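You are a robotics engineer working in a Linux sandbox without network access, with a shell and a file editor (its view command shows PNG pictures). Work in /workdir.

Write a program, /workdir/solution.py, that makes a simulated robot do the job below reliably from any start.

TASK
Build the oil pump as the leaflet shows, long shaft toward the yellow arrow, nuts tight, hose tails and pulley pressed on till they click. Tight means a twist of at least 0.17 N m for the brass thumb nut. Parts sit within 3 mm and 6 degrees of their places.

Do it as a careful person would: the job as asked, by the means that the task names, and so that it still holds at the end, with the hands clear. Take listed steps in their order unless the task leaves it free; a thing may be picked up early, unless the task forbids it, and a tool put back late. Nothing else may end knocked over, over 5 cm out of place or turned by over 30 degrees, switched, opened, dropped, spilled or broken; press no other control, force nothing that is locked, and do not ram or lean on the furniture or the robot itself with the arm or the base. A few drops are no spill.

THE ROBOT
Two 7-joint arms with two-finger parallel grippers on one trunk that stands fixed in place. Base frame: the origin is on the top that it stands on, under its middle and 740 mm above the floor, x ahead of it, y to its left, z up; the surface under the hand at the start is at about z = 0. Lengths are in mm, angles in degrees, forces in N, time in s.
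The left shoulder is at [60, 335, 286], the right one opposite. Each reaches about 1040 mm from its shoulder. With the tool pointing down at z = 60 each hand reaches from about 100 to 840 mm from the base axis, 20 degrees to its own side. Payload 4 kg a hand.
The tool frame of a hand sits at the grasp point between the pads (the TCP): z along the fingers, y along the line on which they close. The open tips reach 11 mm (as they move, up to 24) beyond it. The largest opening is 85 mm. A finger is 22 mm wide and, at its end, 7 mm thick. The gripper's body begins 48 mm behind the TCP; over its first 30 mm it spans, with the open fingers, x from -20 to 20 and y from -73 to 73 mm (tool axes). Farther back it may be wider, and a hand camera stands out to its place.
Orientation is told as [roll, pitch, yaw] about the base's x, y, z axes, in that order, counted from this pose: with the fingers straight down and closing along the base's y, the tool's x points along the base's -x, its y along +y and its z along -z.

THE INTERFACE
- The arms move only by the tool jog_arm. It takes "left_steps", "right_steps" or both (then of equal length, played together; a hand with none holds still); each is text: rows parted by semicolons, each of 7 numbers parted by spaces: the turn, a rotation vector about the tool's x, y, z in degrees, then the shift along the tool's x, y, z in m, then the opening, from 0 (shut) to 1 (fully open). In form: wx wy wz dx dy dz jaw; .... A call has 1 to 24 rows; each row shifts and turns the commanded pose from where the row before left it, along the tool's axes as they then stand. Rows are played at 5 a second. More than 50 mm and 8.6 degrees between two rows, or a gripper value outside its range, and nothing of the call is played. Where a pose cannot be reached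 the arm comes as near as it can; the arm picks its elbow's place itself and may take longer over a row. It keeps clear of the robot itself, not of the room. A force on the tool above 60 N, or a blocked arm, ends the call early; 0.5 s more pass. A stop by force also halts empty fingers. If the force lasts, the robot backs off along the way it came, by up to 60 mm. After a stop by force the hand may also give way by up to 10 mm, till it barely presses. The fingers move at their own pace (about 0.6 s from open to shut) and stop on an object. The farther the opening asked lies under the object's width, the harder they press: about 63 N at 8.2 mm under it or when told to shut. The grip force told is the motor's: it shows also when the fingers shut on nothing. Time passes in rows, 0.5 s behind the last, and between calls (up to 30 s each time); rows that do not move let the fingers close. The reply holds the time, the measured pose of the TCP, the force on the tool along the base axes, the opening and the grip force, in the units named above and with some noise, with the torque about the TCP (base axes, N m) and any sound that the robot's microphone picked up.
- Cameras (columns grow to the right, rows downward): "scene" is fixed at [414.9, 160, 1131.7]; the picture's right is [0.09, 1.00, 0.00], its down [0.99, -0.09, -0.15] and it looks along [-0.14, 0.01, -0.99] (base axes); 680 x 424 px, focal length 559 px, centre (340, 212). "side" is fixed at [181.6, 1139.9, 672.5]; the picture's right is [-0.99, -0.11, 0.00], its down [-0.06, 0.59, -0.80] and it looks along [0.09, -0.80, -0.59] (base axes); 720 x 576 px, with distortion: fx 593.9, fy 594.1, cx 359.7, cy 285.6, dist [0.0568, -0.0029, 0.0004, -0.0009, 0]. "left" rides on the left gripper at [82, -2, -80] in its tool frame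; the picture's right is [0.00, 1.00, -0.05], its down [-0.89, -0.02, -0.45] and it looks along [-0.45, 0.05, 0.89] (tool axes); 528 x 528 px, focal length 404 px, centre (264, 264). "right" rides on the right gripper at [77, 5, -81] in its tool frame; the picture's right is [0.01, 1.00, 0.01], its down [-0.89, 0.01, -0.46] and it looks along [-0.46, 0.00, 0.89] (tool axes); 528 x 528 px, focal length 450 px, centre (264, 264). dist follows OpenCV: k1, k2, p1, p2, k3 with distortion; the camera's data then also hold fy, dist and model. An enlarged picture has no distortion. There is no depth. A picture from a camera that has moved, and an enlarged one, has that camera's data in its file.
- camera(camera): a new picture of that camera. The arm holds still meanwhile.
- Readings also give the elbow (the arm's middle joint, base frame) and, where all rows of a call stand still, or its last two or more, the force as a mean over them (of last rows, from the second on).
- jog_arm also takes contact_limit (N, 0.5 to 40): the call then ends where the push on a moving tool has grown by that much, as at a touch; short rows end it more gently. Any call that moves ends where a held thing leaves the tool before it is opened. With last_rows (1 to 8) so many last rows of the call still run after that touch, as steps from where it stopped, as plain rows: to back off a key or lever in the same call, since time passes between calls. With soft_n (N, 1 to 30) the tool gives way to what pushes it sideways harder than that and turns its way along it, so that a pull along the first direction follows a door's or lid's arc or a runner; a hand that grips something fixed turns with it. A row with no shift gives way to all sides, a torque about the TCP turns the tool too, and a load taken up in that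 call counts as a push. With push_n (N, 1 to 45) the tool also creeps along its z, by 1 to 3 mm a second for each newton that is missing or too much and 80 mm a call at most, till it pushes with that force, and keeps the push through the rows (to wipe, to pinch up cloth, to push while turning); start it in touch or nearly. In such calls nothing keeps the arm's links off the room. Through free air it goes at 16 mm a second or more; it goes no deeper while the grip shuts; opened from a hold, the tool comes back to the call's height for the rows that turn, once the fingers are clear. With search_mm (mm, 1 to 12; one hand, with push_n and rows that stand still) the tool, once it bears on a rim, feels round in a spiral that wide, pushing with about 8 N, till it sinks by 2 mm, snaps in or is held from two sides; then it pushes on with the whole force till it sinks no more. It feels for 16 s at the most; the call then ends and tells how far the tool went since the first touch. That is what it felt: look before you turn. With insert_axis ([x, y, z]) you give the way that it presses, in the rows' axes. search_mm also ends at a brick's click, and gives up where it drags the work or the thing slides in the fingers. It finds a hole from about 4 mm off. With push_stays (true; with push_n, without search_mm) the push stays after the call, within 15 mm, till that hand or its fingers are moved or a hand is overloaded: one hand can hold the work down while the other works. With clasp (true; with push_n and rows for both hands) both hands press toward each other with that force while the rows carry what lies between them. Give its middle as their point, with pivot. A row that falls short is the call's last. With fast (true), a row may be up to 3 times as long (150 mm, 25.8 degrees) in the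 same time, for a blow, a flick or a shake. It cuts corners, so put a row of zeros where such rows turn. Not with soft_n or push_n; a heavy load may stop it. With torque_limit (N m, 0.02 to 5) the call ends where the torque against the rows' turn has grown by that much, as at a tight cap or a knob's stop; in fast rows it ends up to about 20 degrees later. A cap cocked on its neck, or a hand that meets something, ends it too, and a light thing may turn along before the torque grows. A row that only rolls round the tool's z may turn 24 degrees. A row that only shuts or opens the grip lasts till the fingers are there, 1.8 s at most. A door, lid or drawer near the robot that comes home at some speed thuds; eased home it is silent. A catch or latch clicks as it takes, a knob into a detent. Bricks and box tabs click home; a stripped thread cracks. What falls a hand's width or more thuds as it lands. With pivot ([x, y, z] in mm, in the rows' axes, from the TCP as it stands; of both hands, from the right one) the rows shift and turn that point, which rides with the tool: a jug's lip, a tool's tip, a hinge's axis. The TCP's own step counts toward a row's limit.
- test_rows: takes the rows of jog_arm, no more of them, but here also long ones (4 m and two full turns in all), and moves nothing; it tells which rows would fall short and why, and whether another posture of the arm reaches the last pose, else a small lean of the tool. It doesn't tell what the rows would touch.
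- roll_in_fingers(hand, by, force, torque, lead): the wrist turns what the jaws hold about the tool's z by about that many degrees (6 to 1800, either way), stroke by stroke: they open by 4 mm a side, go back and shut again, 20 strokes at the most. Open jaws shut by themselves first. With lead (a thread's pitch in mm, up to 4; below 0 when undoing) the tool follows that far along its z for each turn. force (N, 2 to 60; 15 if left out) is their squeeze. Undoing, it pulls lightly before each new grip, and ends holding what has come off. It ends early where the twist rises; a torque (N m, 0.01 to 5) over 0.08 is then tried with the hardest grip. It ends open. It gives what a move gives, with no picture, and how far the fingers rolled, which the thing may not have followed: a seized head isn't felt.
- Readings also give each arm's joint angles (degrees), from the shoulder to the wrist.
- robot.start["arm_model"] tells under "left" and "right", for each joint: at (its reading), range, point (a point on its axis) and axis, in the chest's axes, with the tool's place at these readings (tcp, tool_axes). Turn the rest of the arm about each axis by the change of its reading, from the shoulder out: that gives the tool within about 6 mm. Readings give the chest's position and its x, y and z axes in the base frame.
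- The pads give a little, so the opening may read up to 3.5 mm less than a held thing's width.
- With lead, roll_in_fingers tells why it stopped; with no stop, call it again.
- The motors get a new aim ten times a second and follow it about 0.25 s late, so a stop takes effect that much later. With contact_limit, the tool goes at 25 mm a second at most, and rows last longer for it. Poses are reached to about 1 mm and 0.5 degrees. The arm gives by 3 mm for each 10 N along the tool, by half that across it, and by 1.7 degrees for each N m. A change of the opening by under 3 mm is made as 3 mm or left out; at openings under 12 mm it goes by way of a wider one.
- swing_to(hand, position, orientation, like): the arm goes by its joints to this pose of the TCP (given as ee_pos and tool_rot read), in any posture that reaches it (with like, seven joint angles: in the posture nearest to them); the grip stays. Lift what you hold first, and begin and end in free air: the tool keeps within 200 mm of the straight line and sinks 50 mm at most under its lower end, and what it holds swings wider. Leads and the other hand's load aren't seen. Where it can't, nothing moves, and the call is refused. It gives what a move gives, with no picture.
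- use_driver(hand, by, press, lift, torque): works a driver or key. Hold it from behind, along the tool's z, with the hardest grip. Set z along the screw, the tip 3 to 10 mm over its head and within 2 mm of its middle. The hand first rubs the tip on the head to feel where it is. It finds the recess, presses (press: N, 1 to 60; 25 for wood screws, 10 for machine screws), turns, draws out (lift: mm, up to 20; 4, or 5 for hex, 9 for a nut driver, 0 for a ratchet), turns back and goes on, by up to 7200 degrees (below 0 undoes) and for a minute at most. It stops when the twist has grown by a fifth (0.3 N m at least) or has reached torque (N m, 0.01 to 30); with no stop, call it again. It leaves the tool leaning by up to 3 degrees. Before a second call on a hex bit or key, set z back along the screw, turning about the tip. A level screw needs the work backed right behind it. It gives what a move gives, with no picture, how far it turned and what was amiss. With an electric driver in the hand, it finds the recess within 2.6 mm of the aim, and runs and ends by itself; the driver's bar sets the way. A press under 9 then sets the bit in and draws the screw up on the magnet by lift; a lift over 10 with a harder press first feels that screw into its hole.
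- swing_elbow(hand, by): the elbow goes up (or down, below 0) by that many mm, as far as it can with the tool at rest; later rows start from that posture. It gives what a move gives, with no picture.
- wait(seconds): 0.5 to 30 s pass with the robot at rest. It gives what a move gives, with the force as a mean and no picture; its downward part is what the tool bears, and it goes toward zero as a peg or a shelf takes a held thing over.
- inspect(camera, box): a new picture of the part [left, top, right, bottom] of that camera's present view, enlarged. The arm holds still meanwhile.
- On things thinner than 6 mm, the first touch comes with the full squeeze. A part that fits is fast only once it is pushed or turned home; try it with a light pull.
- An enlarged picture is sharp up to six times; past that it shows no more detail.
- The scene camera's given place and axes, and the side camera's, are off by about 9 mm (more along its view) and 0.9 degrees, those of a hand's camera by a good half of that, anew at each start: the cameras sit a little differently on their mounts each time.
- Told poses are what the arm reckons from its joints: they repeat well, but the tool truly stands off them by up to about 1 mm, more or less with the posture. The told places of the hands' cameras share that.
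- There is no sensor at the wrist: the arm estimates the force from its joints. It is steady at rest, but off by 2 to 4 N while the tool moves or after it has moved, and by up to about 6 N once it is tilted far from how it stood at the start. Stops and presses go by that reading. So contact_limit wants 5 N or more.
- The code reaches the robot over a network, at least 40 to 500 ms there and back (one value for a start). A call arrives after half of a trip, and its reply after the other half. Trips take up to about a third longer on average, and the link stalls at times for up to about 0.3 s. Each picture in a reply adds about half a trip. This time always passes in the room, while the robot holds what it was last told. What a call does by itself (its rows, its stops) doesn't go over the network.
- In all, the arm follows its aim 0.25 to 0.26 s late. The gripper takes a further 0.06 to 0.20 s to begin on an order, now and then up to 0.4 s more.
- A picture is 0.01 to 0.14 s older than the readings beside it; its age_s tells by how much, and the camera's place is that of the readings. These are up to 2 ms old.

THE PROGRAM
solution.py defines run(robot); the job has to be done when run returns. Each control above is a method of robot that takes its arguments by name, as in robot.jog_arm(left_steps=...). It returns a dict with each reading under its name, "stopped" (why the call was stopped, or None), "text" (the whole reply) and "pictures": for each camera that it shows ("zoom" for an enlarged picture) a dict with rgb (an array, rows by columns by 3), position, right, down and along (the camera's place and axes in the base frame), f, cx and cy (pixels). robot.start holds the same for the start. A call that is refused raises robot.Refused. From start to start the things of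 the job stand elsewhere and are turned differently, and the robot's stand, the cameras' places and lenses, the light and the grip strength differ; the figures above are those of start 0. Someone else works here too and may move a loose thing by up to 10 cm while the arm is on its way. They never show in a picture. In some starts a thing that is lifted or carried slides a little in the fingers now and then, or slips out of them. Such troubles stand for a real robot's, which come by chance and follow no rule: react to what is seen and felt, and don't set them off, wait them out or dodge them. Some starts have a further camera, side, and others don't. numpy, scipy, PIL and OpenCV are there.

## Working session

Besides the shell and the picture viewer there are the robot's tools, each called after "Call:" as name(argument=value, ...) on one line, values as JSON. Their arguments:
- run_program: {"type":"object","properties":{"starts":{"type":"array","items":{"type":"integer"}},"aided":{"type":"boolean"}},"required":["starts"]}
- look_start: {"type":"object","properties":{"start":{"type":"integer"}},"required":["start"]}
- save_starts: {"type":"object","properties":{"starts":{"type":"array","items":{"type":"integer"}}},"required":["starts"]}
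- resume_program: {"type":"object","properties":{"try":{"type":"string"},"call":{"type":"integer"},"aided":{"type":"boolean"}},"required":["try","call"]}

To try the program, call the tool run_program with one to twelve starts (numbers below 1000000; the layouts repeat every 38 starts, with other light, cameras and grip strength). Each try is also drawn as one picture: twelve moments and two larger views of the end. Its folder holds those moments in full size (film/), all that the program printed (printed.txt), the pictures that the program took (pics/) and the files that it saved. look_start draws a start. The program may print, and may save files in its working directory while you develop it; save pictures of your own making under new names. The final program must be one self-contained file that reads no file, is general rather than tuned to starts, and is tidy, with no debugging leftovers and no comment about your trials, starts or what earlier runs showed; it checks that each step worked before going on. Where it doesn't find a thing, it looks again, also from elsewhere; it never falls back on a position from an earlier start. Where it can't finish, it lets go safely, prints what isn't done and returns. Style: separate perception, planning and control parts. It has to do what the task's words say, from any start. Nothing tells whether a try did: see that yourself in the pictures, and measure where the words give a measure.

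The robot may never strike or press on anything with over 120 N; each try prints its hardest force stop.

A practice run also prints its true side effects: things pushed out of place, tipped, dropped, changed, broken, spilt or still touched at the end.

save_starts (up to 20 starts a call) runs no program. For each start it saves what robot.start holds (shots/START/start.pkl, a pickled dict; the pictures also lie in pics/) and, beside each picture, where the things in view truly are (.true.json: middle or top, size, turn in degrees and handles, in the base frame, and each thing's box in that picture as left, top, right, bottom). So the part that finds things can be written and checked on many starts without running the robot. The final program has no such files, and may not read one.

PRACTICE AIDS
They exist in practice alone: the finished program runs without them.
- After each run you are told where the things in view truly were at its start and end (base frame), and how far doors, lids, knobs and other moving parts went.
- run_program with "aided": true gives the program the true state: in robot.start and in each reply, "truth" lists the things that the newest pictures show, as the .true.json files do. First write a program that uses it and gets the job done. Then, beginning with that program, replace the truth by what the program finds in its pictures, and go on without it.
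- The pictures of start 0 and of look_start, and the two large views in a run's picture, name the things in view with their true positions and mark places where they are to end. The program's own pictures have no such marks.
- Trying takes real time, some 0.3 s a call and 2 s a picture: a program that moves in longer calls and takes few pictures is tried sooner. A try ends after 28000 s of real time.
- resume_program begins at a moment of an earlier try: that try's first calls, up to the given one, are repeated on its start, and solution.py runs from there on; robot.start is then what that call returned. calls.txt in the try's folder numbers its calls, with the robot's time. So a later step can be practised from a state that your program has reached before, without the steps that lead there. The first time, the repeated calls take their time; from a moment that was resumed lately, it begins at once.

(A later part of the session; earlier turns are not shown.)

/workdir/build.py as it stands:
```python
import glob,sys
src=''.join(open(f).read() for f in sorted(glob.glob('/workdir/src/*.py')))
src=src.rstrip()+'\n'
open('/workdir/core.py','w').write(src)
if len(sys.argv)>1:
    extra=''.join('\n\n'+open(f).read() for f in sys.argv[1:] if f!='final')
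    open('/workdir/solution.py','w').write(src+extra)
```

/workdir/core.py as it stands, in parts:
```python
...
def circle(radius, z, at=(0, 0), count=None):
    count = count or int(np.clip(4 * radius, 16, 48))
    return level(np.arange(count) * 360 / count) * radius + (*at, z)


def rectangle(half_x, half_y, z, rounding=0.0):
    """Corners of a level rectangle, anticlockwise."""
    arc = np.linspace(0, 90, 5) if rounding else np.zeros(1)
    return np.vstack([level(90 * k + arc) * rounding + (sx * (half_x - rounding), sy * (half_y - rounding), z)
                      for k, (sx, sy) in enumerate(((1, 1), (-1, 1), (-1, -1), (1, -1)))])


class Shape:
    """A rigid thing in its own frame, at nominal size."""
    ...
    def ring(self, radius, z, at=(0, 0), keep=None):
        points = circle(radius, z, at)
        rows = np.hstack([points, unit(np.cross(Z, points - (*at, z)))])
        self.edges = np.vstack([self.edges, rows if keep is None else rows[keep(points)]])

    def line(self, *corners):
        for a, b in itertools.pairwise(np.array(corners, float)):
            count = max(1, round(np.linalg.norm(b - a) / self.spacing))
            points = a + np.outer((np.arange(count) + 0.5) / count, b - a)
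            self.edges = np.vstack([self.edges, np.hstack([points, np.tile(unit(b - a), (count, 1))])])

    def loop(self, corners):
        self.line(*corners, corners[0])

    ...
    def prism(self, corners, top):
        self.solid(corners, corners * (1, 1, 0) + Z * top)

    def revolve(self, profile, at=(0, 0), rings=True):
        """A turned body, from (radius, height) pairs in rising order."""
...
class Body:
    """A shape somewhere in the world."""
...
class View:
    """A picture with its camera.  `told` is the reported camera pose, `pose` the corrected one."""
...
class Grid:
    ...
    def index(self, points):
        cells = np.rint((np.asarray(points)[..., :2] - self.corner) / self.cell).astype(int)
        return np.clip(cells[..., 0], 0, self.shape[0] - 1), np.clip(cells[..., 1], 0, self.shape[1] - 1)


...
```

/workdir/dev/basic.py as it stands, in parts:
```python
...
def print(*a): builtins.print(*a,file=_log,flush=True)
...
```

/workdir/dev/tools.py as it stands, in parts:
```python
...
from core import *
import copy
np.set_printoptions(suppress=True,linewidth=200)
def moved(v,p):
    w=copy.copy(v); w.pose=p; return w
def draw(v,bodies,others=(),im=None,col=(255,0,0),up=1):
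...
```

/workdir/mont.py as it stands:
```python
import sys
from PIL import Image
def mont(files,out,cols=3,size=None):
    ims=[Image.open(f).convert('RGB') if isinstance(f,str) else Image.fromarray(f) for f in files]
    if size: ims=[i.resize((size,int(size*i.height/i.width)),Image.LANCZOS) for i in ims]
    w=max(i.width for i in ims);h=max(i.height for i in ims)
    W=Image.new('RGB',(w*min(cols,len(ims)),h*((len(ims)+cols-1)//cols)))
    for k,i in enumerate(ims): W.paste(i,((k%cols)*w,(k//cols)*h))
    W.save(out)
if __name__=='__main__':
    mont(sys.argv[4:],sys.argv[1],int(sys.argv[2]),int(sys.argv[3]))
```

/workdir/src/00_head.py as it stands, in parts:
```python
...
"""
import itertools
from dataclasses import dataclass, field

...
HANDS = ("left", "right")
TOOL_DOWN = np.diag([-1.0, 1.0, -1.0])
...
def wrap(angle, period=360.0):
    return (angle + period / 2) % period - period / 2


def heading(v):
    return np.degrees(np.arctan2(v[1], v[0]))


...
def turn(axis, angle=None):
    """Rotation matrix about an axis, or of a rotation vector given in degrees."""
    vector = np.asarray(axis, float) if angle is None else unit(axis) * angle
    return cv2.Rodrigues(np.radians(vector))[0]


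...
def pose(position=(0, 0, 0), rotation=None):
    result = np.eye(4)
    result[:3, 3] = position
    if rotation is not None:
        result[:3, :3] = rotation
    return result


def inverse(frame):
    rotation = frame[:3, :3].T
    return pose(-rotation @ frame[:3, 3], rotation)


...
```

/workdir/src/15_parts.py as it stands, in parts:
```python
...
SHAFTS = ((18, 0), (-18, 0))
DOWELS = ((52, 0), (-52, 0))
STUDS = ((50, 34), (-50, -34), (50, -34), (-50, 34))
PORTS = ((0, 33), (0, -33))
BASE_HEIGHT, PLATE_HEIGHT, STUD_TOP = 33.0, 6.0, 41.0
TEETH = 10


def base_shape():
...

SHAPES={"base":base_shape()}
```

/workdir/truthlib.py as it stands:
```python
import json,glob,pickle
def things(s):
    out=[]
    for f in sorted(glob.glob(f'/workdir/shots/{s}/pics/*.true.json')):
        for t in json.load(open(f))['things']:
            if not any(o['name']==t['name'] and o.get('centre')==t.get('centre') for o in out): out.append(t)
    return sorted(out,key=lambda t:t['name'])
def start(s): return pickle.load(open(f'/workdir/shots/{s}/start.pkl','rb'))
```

View /workdir/start0/pics/000_scene.png

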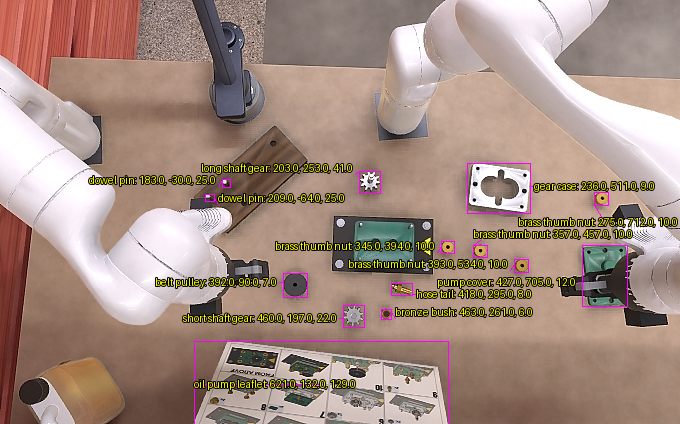

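View /workdir/start0/pics/000_side.png

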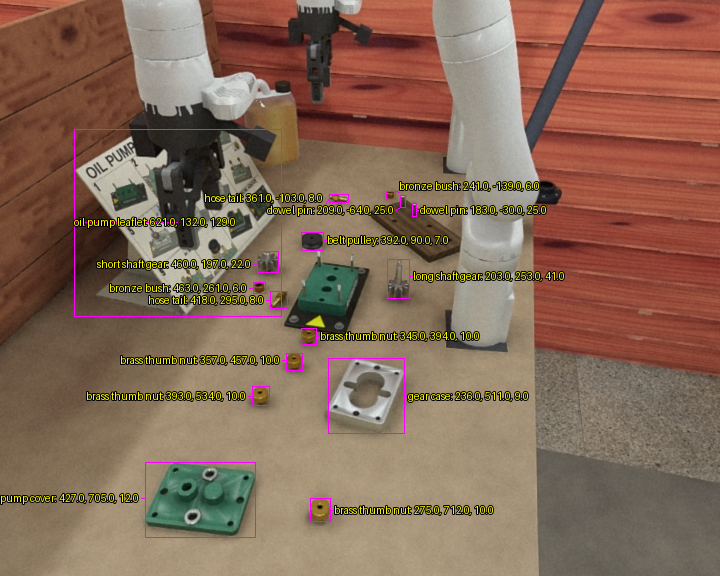

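```bash
cd /workdir && ls runs v pics | head -80 && cat > dev/s1.py <<'E'
from tools import *
for run in ['006_start3','006_start24','006_start34']:
    D,p=pickle.load(open(f'/workdir/runs/{run}/data.pkl','rb'))
    print(run,[ (h,[d[0] for d in D[h]]) for h in D])
    mont([d[1]['rgb'] for h in D for d in D[h] if d[0]=='survey'],f'/workdir/v/s_{run}.png',2)
E
cd dev && python3 s1.py
```

```text
pics:

runs:
003_start0
004_start0
005_start0
006_start24
006_start3
006_start34
007_start0

v:
a.png
b.png
scenes0.png
scenes1.png
scenes2.png
scenes3.png
006_start3 [('left', ['survey', 'tile', 'tile', 'tile', 'tile', 'survey', 'tile', 'tile', 'tile', 'tile', 'cal', 'cal', 'cal', 'cal', 'fingers', 'fingers']), ('right', ['survey', 'tile', 'tile', 'tile', 'tile', 'survey', 'tile', 'tile', 'tile', 'tile', 'cal', 'cal', 'cal', 'cal', 'fingers', 'fingers'])]
006_start24 [('left', ['survey', 'tile', 'tile', 'tile', 'tile', 'survey', 'tile', 'tile', 'tile', 'tile', 'cal', 'cal', 'cal', 'cal', 'fingers', 'fingers']), ('right', ['survey', 'tile', 'tile', 'tile', 'tile', 'survey', 'tile', 'tile', 'tile', 'tile', 'cal', 'cal', 'cal', 'cal', 'fingers', 'fingers'])]
006_start34 [('left', ['survey', 'tile', 'tile', 'tile', 'tile', 'survey', 'tile', 'tile', 'tile', 'tile', 'cal', 'cal', 'cal', 'cal', 'fingers', 'fingers']), ('right', ['survey', 'tile', 'tile', 'tile', 'tile', 'survey', 'tile', 'tile', 'tile', 'tile', 'cal', 'cal', 'cal', 'cal', 'fingers', 'fingers'])]
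```

View /workdir/v/s_006_start3.png

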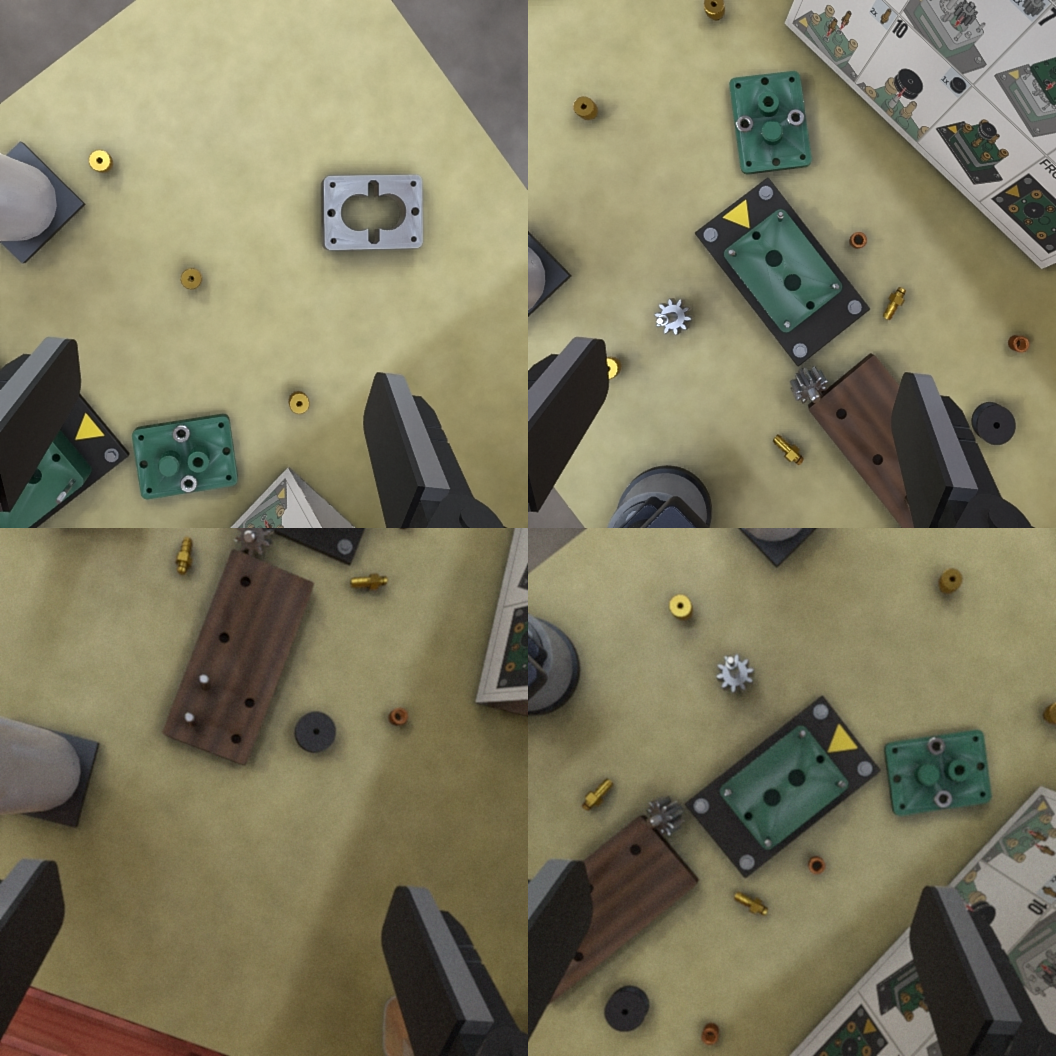

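```bash
cd /workdir && rm dev/cal.pkl && python3 - <<'E'
from truthlib import *
import numpy as np
for s in range(38):
    T=things(s); z=np.median([t['foot_top_z'][0] for t in T if 'foot_top_z' in t])
    for t in T:
        if t['name'] in('oil pump leaflet',): continue
        if 'foot_top_z' not in t: print(s,t); continue
        f=t['foot_top_z'][0]-z
        if t['name']=='dowel pin' and abs(f-5)<1.5 and t['tilt']<3: continue
        if t['name']=='hose tail' and abs(t['centre'][2]-z-8)<1.5 and abs(t['tilt']-96)<2: continue
        if t['name'] not in('dowel pin','hose tail') and abs(f)<1.5 and t['tilt']<1: continue
        print(s,t['name'],t['centre'],t['tilt'],f)
print(set(t['name'] for s in range(38) for t in things(s)))
st=start(0); print({k:(v if k not in('pictures','arm_model','text') else '..') for k,v in st.items()})
E
```

```text
1 jerrycan cap [535.0, -462.0, 186.0] 0 180.0
2 brass thumb nut [227.0, -95.0, 9.0] 0 8.0
3 short shaft gear [228.0, -10.0, 12.0] 40 -10.0
11 bronze bush [264.0, -48.0, 6.0] 0 7.0
11 hose tail [366.0, -114.0, 7.0] 96 5.0
14 jerrycan cap [644.0, -585.0, 182.0] 0 180.0
19 bronze bush [322.0, -295.0, 7.0] 0 7.0
19 long shaft gear [306.0, -147.0, 41.0] 0 7.0
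20 jerrycan cap [616.0, -662.0, 188.0] 0 180.0
24 long shaft gear [146.0, 161.0, 8.0] 108 -22.0
25 hose tail [331.0, -10.0, 13.0] 96 6.0
27 jerrycan cap [565.0, -640.0, 181.0] 0 180.0
32 long shaft gear [321.0, -161.0, 48.0] 0 7.0
36 jerrycan cap [568.0, -619.0, 187.0] 0 180.0
36 long shaft gear [289.0, 97.0, 46.0] 0 8.0
{'jerrycan cap', 'gear case', 'short shaft gear', 'small jerrycan', 'bronze bush', 'parts block', 'belt pulley', 'pump cover', 'long shaft gear', 'oil pump leaflet', 'brass thumb nut', 'hose tail', 'dowel pin'}
{'stopped': None, 'text': '..', 't': 0.0, 'left_ee_pos': [433.9, 542.7, 316.2], 'left_tool_rot': [0.0, 0.0, 0.0], 'left_force': [0.0, 0.0, 0.0], 'left_moment': [0.0, 0.0, 0.0], 'left_opening': 85.3, 'left_finger_force': 0.1, 'left_joint angles': [-4.8, 18.3, 35.0, 85.6, -10.5, 79.5, -139.7], 'left_elbow': [194.1, 348.1, 684.1], 'right_ee_pos': [376.4, 3.4, 298.2], 'right_tool_rot': [0.0, -0.1, 0.0], 'right_force': [0.0, 0.0, 0.0], 'right_moment': [0.0, 0.0, 0.0], 'right_opening': 85.3, 'right_finger_force': 0.0, 'right_joint angles': [46.4, 21.3, 0.1, 81.5, 0.0, 77.1, 133.7], 'right_elbow': [169.1, -223.1, 678.1], 'chest position': [-0.1, -0.0, 285.9], 'chest axes': [[1.0, 0.0001, 0.0], [-0.0001, 1.0, 0.0], [0.0, 0.0, 1.0]], 'pictures': '..', 'arm_model': '..'}
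```

```bash
cd /workdir && ls runs/003_start0/pics runs/004_start0/pics runs/005_start0/pics | head -70; ls runs/003_start0 runs/004_start0 runs/005_start0
```

```text
runs/003_start0/pics:
000_left.json
000_left.png
000_right.json
000_right.png
000_scene.json
000_scene.png
000_side.json
000_side.png
002_right.json
002_right.png
003_zoom.json
003_zoom.png
004_zoom.json
004_zoom.png
005_zoom.json
005_zoom.png
006_zoom.json
006_zoom.png
008_right.json
008_right.png
010_zoom.json
010_zoom.png
011_zoom.json
011_zoom.png
012_zoom.json
012_zoom.png
013_zoom.json
013_zoom.png
014_zoom.json
014_zoom.png
016_right.json
016_right.png
017_zoom.json
017_zoom.png
020_left.json
020_left.png
021_zoom.json
021_zoom.png
023_left.json
023_left.png
024_zoom.json
024_zoom.png
025_zoom.json
025_zoom.png
026_zoom.json
026_zoom.png

runs/004_start0/pics:
000_left.json
000_left.png
000_right.json
000_right.png
000_scene.json
000_scene.png
000_side.json
000_side.png

runs/005_start0/pics:
000_left.json
000_left.png
000_right.json
000_right.png
000_scene.json
000_scene.png
000_side.json
000_side.png
018_left.json
018_left.png
019_zoom.json
runs/003_start0:
base.pkl
base.png
basez.pkl
basez.png
bush.pkl
bush.png
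calls.txt
case.pkl
case.png
casez.pkl
casez.png
cov.pkl
cov.png
covz.pkl
covz.png
film
film.png
leaf.pkl
leaf.png
leaf0.pkl
leaf0.png
leaf1.pkl
leaf1.png
leaf2.pkl
leaf2.png
leaf3.pkl
leaf3.png
nut.pkl
nut.png
pics
printed.txt
pul.pkl
pul.png
pulz.pkl
pulz.png
s_base.pkl
s_base.png
s_lg.pkl
s_lg.png
sg.pkl
sg.png
solution.py
tail.pkl
tail.png

runs/004_start0:
calls.txt
film
film.png
pics
printed.txt
solution.py

runs/005_start0:
calls.txt
film
film.png
g_180_0.pkl
g_180_0.png
g_180_10.pkl
g_180_10.png
g_180_3.pkl
g_180_3.png
g_90_0.pkl
g_90_0.png
g_90_10.pkl
g_90_10.png
g_90_3.pkl
g_90_3.png
gz_180_0.pkl
gz_180_0.png
gz_180_10.pkl
gz_180_10.png
gz_180_3.pkl
gz_180_3.png
gz_90_0.pkl
gz_90_0.png
gz_90_10.pkl
gz_90_10.png
gz_90_3.pkl
gz_90_3.png
log.txt
own_0.pkl
own_0.png
own_10.pkl
own_10.png
own_3.pkl
own_3.png
pics
printed.txt
solution.py
```

```bash
cd /workdir && python3 mont.py v/a.png 2 620 runs/003_start0/leaf{0,1,2,3}.png; python3 - <<'E'
from truthlib import *
import collections
for s in range(38):
    c=collections.Counter(t['name'] for t in things(s))
    need={'gear case':1,'short shaft gear':1,'bronze bush':2,'belt pulley':1,'pump cover':1,'long shaft gear':1,'brass thumb nut':4,'hose tail':2,'dowel pin':2}
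    print(s,{k:v-c[k] for k,v in need.items() if c[k]!=v},[ (t['size'],t['yaw']) for t in things(s) if t['name']=='parts block'],[t['size'] for t in things(s) if t['name']=='gear case'])
E
```

```text
0 {} [] [[116.0, 86.0, 19.0]]
1 {} [] [[115.0, 85.0, 19.0]]
2 {} [] [[117.0, 86.0, 20.0]]
3 {} [] [[120.0, 88.0, 20.0]]
4 {} [] [[118.0, 87.0, 20.0]]
5 {} [] [[120.0, 88.0, 20.0]]
6 {} [([214.0, 97.0, 17.0], -91.0)] [[113.0, 84.0, 19.0]]
7 {} [] [[114.0, 84.0, 19.0]]
8 {} [] [[113.0, 84.0, 19.0]]
9 {} [] [[113.0, 84.0, 19.0]]
10 {} [([228.0, 103.0, 18.0], -90.0)] [[121.0, 89.0, 20.0]]
11 {} [] [[115.0, 85.0, 19.0]]
12 {} [] [[114.0, 84.0, 19.0]]
13 {} [] [[120.0, 89.0, 20.0]]
14 {} [] [[114.0, 84.0, 19.0]]
15 {} [] [[117.0, 86.0, 20.0]]
16 {} [] [[115.0, 85.0, 19.0]]
17 {} [] [[119.0, 88.0, 20.0]]
18 {} [] [[115.0, 85.0, 19.0]]
19 {} [] [[114.0, 84.0, 19.0]]
20 {} [] [[120.0, 88.0, 20.0]]
21 {} [] [[122.0, 90.0, 20.0]]
22 {} [] [[118.0, 87.0, 20.0]]
23 {} [] [[117.0, 86.0, 20.0]]
24 {} [] [[117.0, 86.0, 20.0]]
25 {} [] [[117.0, 86.0, 20.0]]
26 {} [] [[117.0, 86.0, 20.0]]
27 {} [] [[120.0, 88.0, 20.0]]
28 {} [] [[118.0, 87.0, 20.0]]
29 {} [] [[120.0, 88.0, 20.0]]
30 {} [] [[118.0, 87.0, 20.0]]
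31 {} [] [[113.0, 83.0, 19.0]]
32 {} [] [[119.0, 88.0, 20.0]]
33 {} [] [[116.0, 86.0, 19.0]]
34 {} [] [[122.0, 90.0, 20.0]]
35 {} [] [[122.0, 90.0, 20.0]]
36 {} [] [[117.0, 86.0, 20.0]]
37 {} [] [[114.0, 84.0, 19.0]]
```

View /workdir/v/a.png

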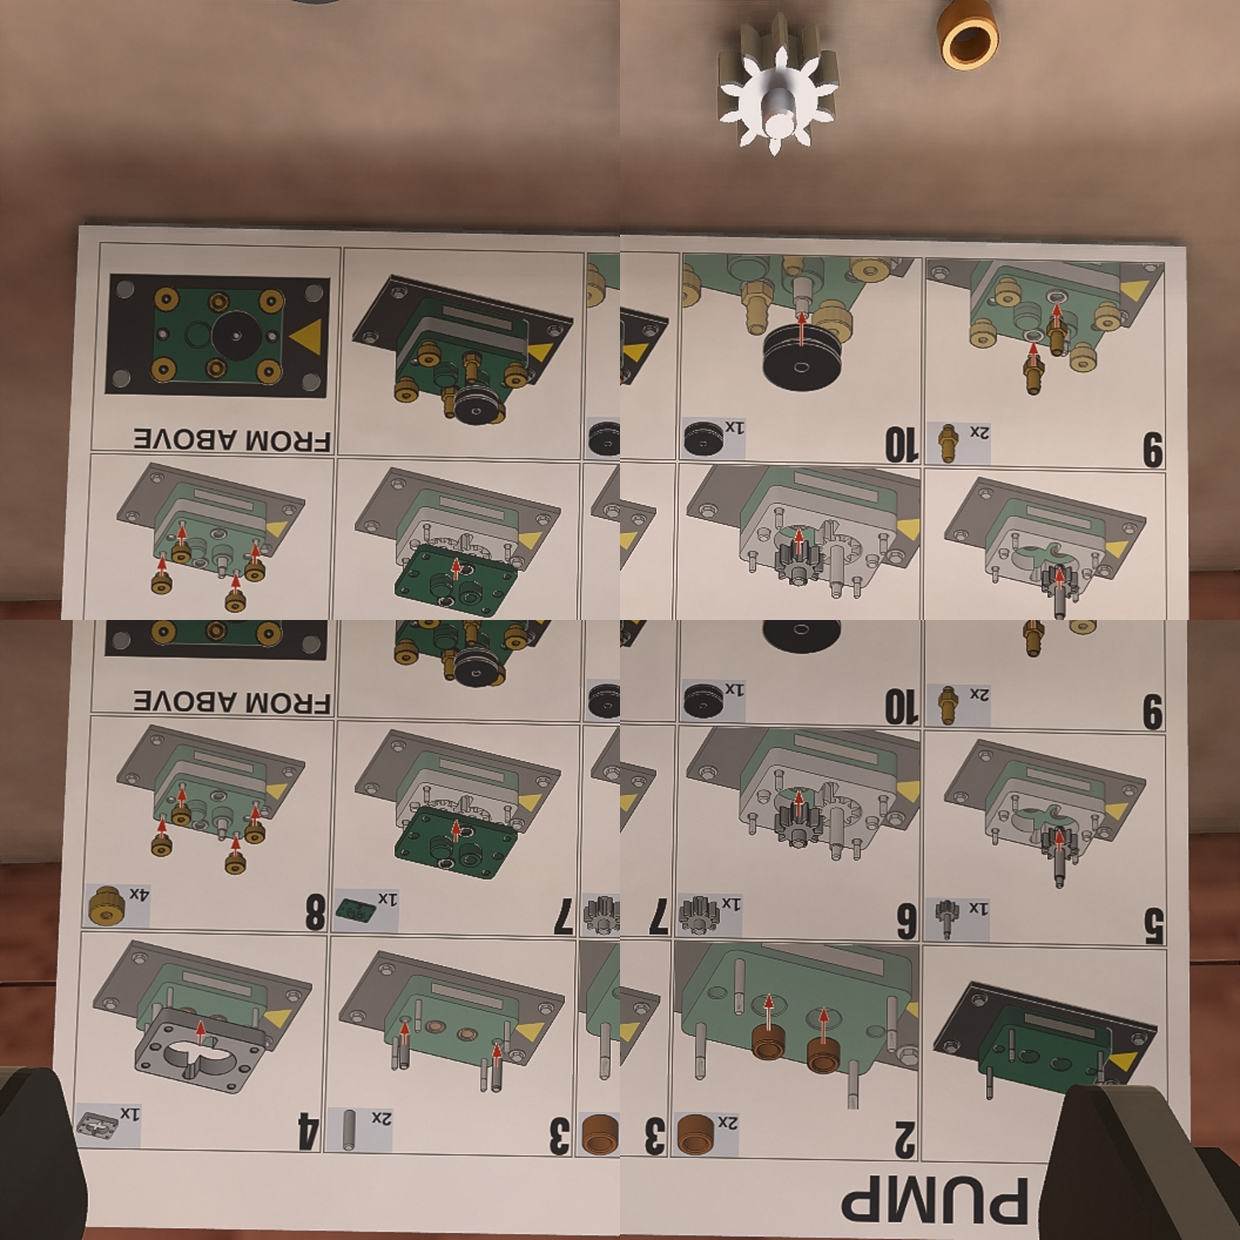

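```bash
cd /workdir && python3 - <<'E'
import re
s=open('src/15_parts.py').read()
s=s.replace("PORTS = ((0, 33), (0, -33))","PORTS = ((0, 32), (0, -32))").replace("TEETH = 10\n","CASE_TOP, COVER_TOP, PORT_TOP = 20.0, 30.0, 33.0\nTOOTH_PITCH = 36.0\n")
s=s[:s.index('SHAPES={')]
s+='''def block_shape():
    shape = Shape(5.0)
    shape.prism(rectangle(115, 52, 0), 18)
    shape.loop(rectangle(115, 52, 18))
    return shape


def turned_shape(profile, bore=None):
    shape = Shape()
    shape.revolve(profile)
    for _, z in (profile[0], profile[-1]) if bore else ():
        shape.ring(bore, z)
    return shape


def gear_shape(upper_shaft):
    shape, bottom, top = Shape(), 13.0, 32.85
    shape.revolve([(4.8, 0), (6, 1.2), (6, bottom)])
    shape.revolve([(13.6, bottom), (13.6, top)], rings=False)
    shape.revolve([(6, top)] + upper_shaft)
    face = np.array([(13.5, -1.58, 0), (17, -1.97, 0), (19.2, -1.32, 0), (21.14, 0, 0)])
    flank = np.array([(13.2, -2.33, 0), (17, -2.72, 0), (19.4, -2.07, 0), (21.6, -0.7, 0)])
    face, flank = np.vstack([face, face[-2::-1] * (1, -1, 1)]), np.vstack([flank, flank[::-1] * (1, -1, 1)])
    for z in (bottom, top):
        shape.ring(13.6, z, keep=lambda p: abs(wrap(heading(p.T), TOOTH_PITCH)) > 10)
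    for angle in np.arange(0, 360, TOOTH_PITCH):
        spin = turn(Z, angle).T
        shape.prism(flank @ spin + Z * (bottom + 1), top - 1)
        for z in (bottom, top):
            shape.line(*(face @ spin + Z * z))
        for corner in flank[3:5] @ spin:
            shape.line(corner + Z * (bottom + 1), corner + Z * (top - 1))
    return shape


def flange_shape(height):
    """The outline and the holes that the case and the cover share."""
    shape = Shape(4.0)
    shape.prism(rectangle(61, 45, 0, 8), height)
    for z in (0, height):
        shape.loop(rectangle(61, 45, z, 8))
        for radius, places in ((3.65, STUDS), (5.2, DOWELS)):
            for at in places:
                shape.ring(radius, z, at)
    return shape


def case_shape():
    shape = flange_shape(CASE_TOP)
    slot = np.array([(7.1, 21, 0), (7.1, 35.3, 0), (2.9, 39.2, 0), (-2.9, 39.2, 0), (-7.1, 35.3, 0), (-7.1, 21, 0)])
    for z, side in itertools.product((0, CASE_TOP), (1, -1)):
        shape.ring(22.75, z, (18 * side, 0), keep=lambda p: p[:, 0] * side > 7.5)
        shape.line(*(slot * side + Z * z))
    return shape


def cover_shape():
    shape = flange_shape(10)
    for at in SHAFTS:
        shape.revolve([(12.9, 10), (12.9, 25), (12.1, 25.8)], at)
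        shape.ring(6.4, 0, at)
    shape.ring(6.4, 25.8, SHAFTS[0])
    for at in PORTS:
        shape.revolve([(10.4, 10), (10.4, 12.6)], at)
        shape.ring(6.4, 13, at)
    return shape


def tail_shape():
    shape = Shape()
    shape.revolve([(4.2, 0), (5.5, 1.45), (5.5, 4.05), (5.5, 5.95), (5.5, 11)])
    hexagon = circle(17 / np.sqrt(3), 11, count=6) @ turn(Z, 30).T
    shape.prism(hexagon, 20)
    shape.loop(hexagon)
    shape.loop(hexagon + Z * 9)
    for corner in hexagon:
        shape.line(corner, corner + Z * 9)
    shape.revolve([(5.12, 20)] + [(r, z) for z in (24.9, 30.9, 36.9) for r in (5.12, 6.47)] + [(5.12, 42.4)])
    return shape


SHAPES = {
    "base": base_shape(),
    "block": block_shape(),
    "bush": turned_shape([(9.2, 0), (10, 0.8), (10, 13.1), (9.2, 13.9)], bore=7.0),
    "dowel": turned_shape([(3.7, 0), (5, 1.3), (5, 40.7), (3.7, 42)]),
    "case": case_shape(),
    "long gear": gear_shape([(6, 73.45), (5.55, 73.9), (4, 73.9), (4, 84.9), (2.9, 86)]),
    "short gear": gear_shape([(6, 44.7), (4.8, 45.9)]),
    "cover": cover_shape(),
    "nut": turned_shape([(7.25, 0), (7.8, 0.55), (7.8, 9.7), (12.5, 9.7), (12.5, 20.05), (11.65, 20.9)], bore=4.1),
    "hose tail": tail_shape(),
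    "pulley": turned_shape([(24, 0), (24, 3), (17.5, 7), (17.5, 9), (24, 13), (24, 16)], bore=4.2),
}


@dataclass(frozen=True)
class Pinch:
    """A place to grip, in the part's frame.  The fingers stay above `floor`."""
    point: tuple
    width: float
    floor: float
    across: tuple = None      # the closing direction; None on a round part
    most_tilt: float = 60.0


@dataclass(frozen=True)
class Part:
    name: str
    material: str
    rests: tuple              # tilts at which it can lie
    period: float             # turn about its axis after which it is the same; 0 if round
    reversible: bool          # the same upside down
    pinches: tuple
    places: tuple             # where it goes in the pump
    home: float               # height of its underside when it is seated
    mouth: float              # and when it first meets what guides it


CASE_WALLS = tuple([Pinch((x, y, 12), 25.1, 4, (0, 1, 0), 15) for x in (18, -18) for y in (32.45, -32.45)]
                   + [Pinch((x, 0, 12), 23.1, 4, (1, 0, 0), 15) for x in (49.45, -49.45)])

# In the leaflet's order.
PARTS = {
    "bush": Part("bronze bush", "bronze", (0, 90), 0, True,
                 (Pinch((0, 0, 11.5), 20, 7),), SHAFTS, -13.9, 0),
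    "dowel": Part("dowel pin", "steel", (0, 90), 0, True,
                  (Pinch((0, 0, 33), 10, 24),), DOWELS, -12, 0),
    "case": Part("gear case", "steel", (0,), 180, True,
                 CASE_WALLS, ((0, 0),), 0, STUD_TOP),
    "long gear": Part("long shaft gear", "steel", (0, 40, 90, 108), TOOTH_PITCH, False,
                      (Pinch((0, 0, 48), 12, 37),), SHAFTS[:1], -13, CASE_TOP - 13),
    "short gear": Part("short shaft gear", "steel", (0, 40, 90), TOOTH_PITCH, True,
                       (Pinch((0, 0, 41), 12, 34.5),), SHAFTS[1:], -13, CASE_TOP - 13),
    "cover": Part("pump cover", "green", (0, 180), 360, False,
                  (Pinch((0, 0, 19), 61.8, 12, (1, 0, 0), 45),), ((0, 0),), CASE_TOP, 73),
    "nut": Part("brass thumb nut", "brass", (0, 63, 90, 180), 0, False,
                (Pinch((0, 0, 16), 25, 9),), STUDS, COVER_TOP, STUD_TOP),
    "hose tail": Part("hose tail", "brass", (0, 72, 96), 60, False,
                      (Pinch((0, 0, 31), 12.9, 21),), PORTS, PORT_TOP - 11, PORT_TOP),
    "pulley": Part("belt pulley", "black", (0, 90), 0, True,
                   (Pinch((0, 0, 8), 48, 1),), SHAFTS[:1], 61, 73),
}

WIDEST = 85.0
PAD_HALF, PAD_CORNER = 11.0, 4.0


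def fingertip(opening):
    """How far the fingertips reach beyond the TCP: they swing on parallel links."""
    return np.sqrt(57.15 ** 2 - (opening / 2 - 4.9) ** 2) - 32


@functools.cache
def gripper_shape(opening):
    """The hand in its tool frame: fingers, links, body and cameras."""
    shape, tip, inner = Shape(6.0), fingertip(opening), opening / 2
    wide = max(67, inner + 34)
    boxes = [(0, 0, 20, wide, -95, tip - 50), (0, 0, 44, 44, -200, -95), (-44, 0, 12, 17, -126, -82),
             (81, 0, 17, 15, -120, -83), (40, 0, 40, 45, -180, -130)]
    for side in (1, -1):
        for half, thick, low, high in ((PAD_HALF, 7, 0, 6.5), (PAD_HALF, 13.5, 6.5, 40), (14, 32, 40, 50)):
            boxes.append((0, side * (inner + thick / 2), half, thick / 2, tip - high, tip - low))
    for x, y, half_x, half_y, back, front in boxes:
        shape.prism(rectangle(half_x, half_y, back) + (x, y, 0), front)
        shape.loop(rectangle(half_x, half_y, front) + (x, y, 0))
    return shape


def gripper(tool, opening):
    return Body("gripper", tool, shape=gripper_shape(round(opening)))


'''
open('src/15_parts.py','w').write(s)
h=open('src/00_head.py').read()
h=h.replace("import itertools\nfrom dataclasses import dataclass, field","import copy\nimport functools\nimport itertools\nfrom dataclasses import dataclass")
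open('src/00_head.py','w').write(h)
E
python3 build.py && python3 - <<'E'
import sys; sys.path.insert(0,'/workdir/dev')
from tools import *
from truthlib import *
M=[]
for s in range(40):
    st=start(s)
    for h in HANDS:
        P=pose(st[h+'_ee_pos'],Rotation.from_euler('xyz',st[h+'_tool_rot'],degrees=True).as_matrix()@TOOL_DOWN)
        m=inverse(P)@View(st['pictures'][h]).told
        M.append(np.r_[m[:3,3],m[:3,2],st['pictures'][h]['f']])
M=np.array(M); print(M.min(0).round(2),M.max(0).round(2))
for k,s in SHAPES.items(): print(k,len(s.edges),len(s.cones),len(s.planes),len(s.skin))
E
```

```text
[ 74.41  -6.7  -81.4   -0.51  -0.07   0.86 355.2 ] [ 88.65   6.3  -73.1   -0.35   0.06   0.94 450.5 ]
base 617 40 212 368
block 134 0 6 8
bush 208 10 54 96
dowel 72 28 54 96
case 584 0 22 40
long gear 709 58 226 384
short gear 658 31 190 320
cover 993 12 130 232
nut 265 15 72 128
hose tail 399 22 152 268
pulley 320 11 90 160
```

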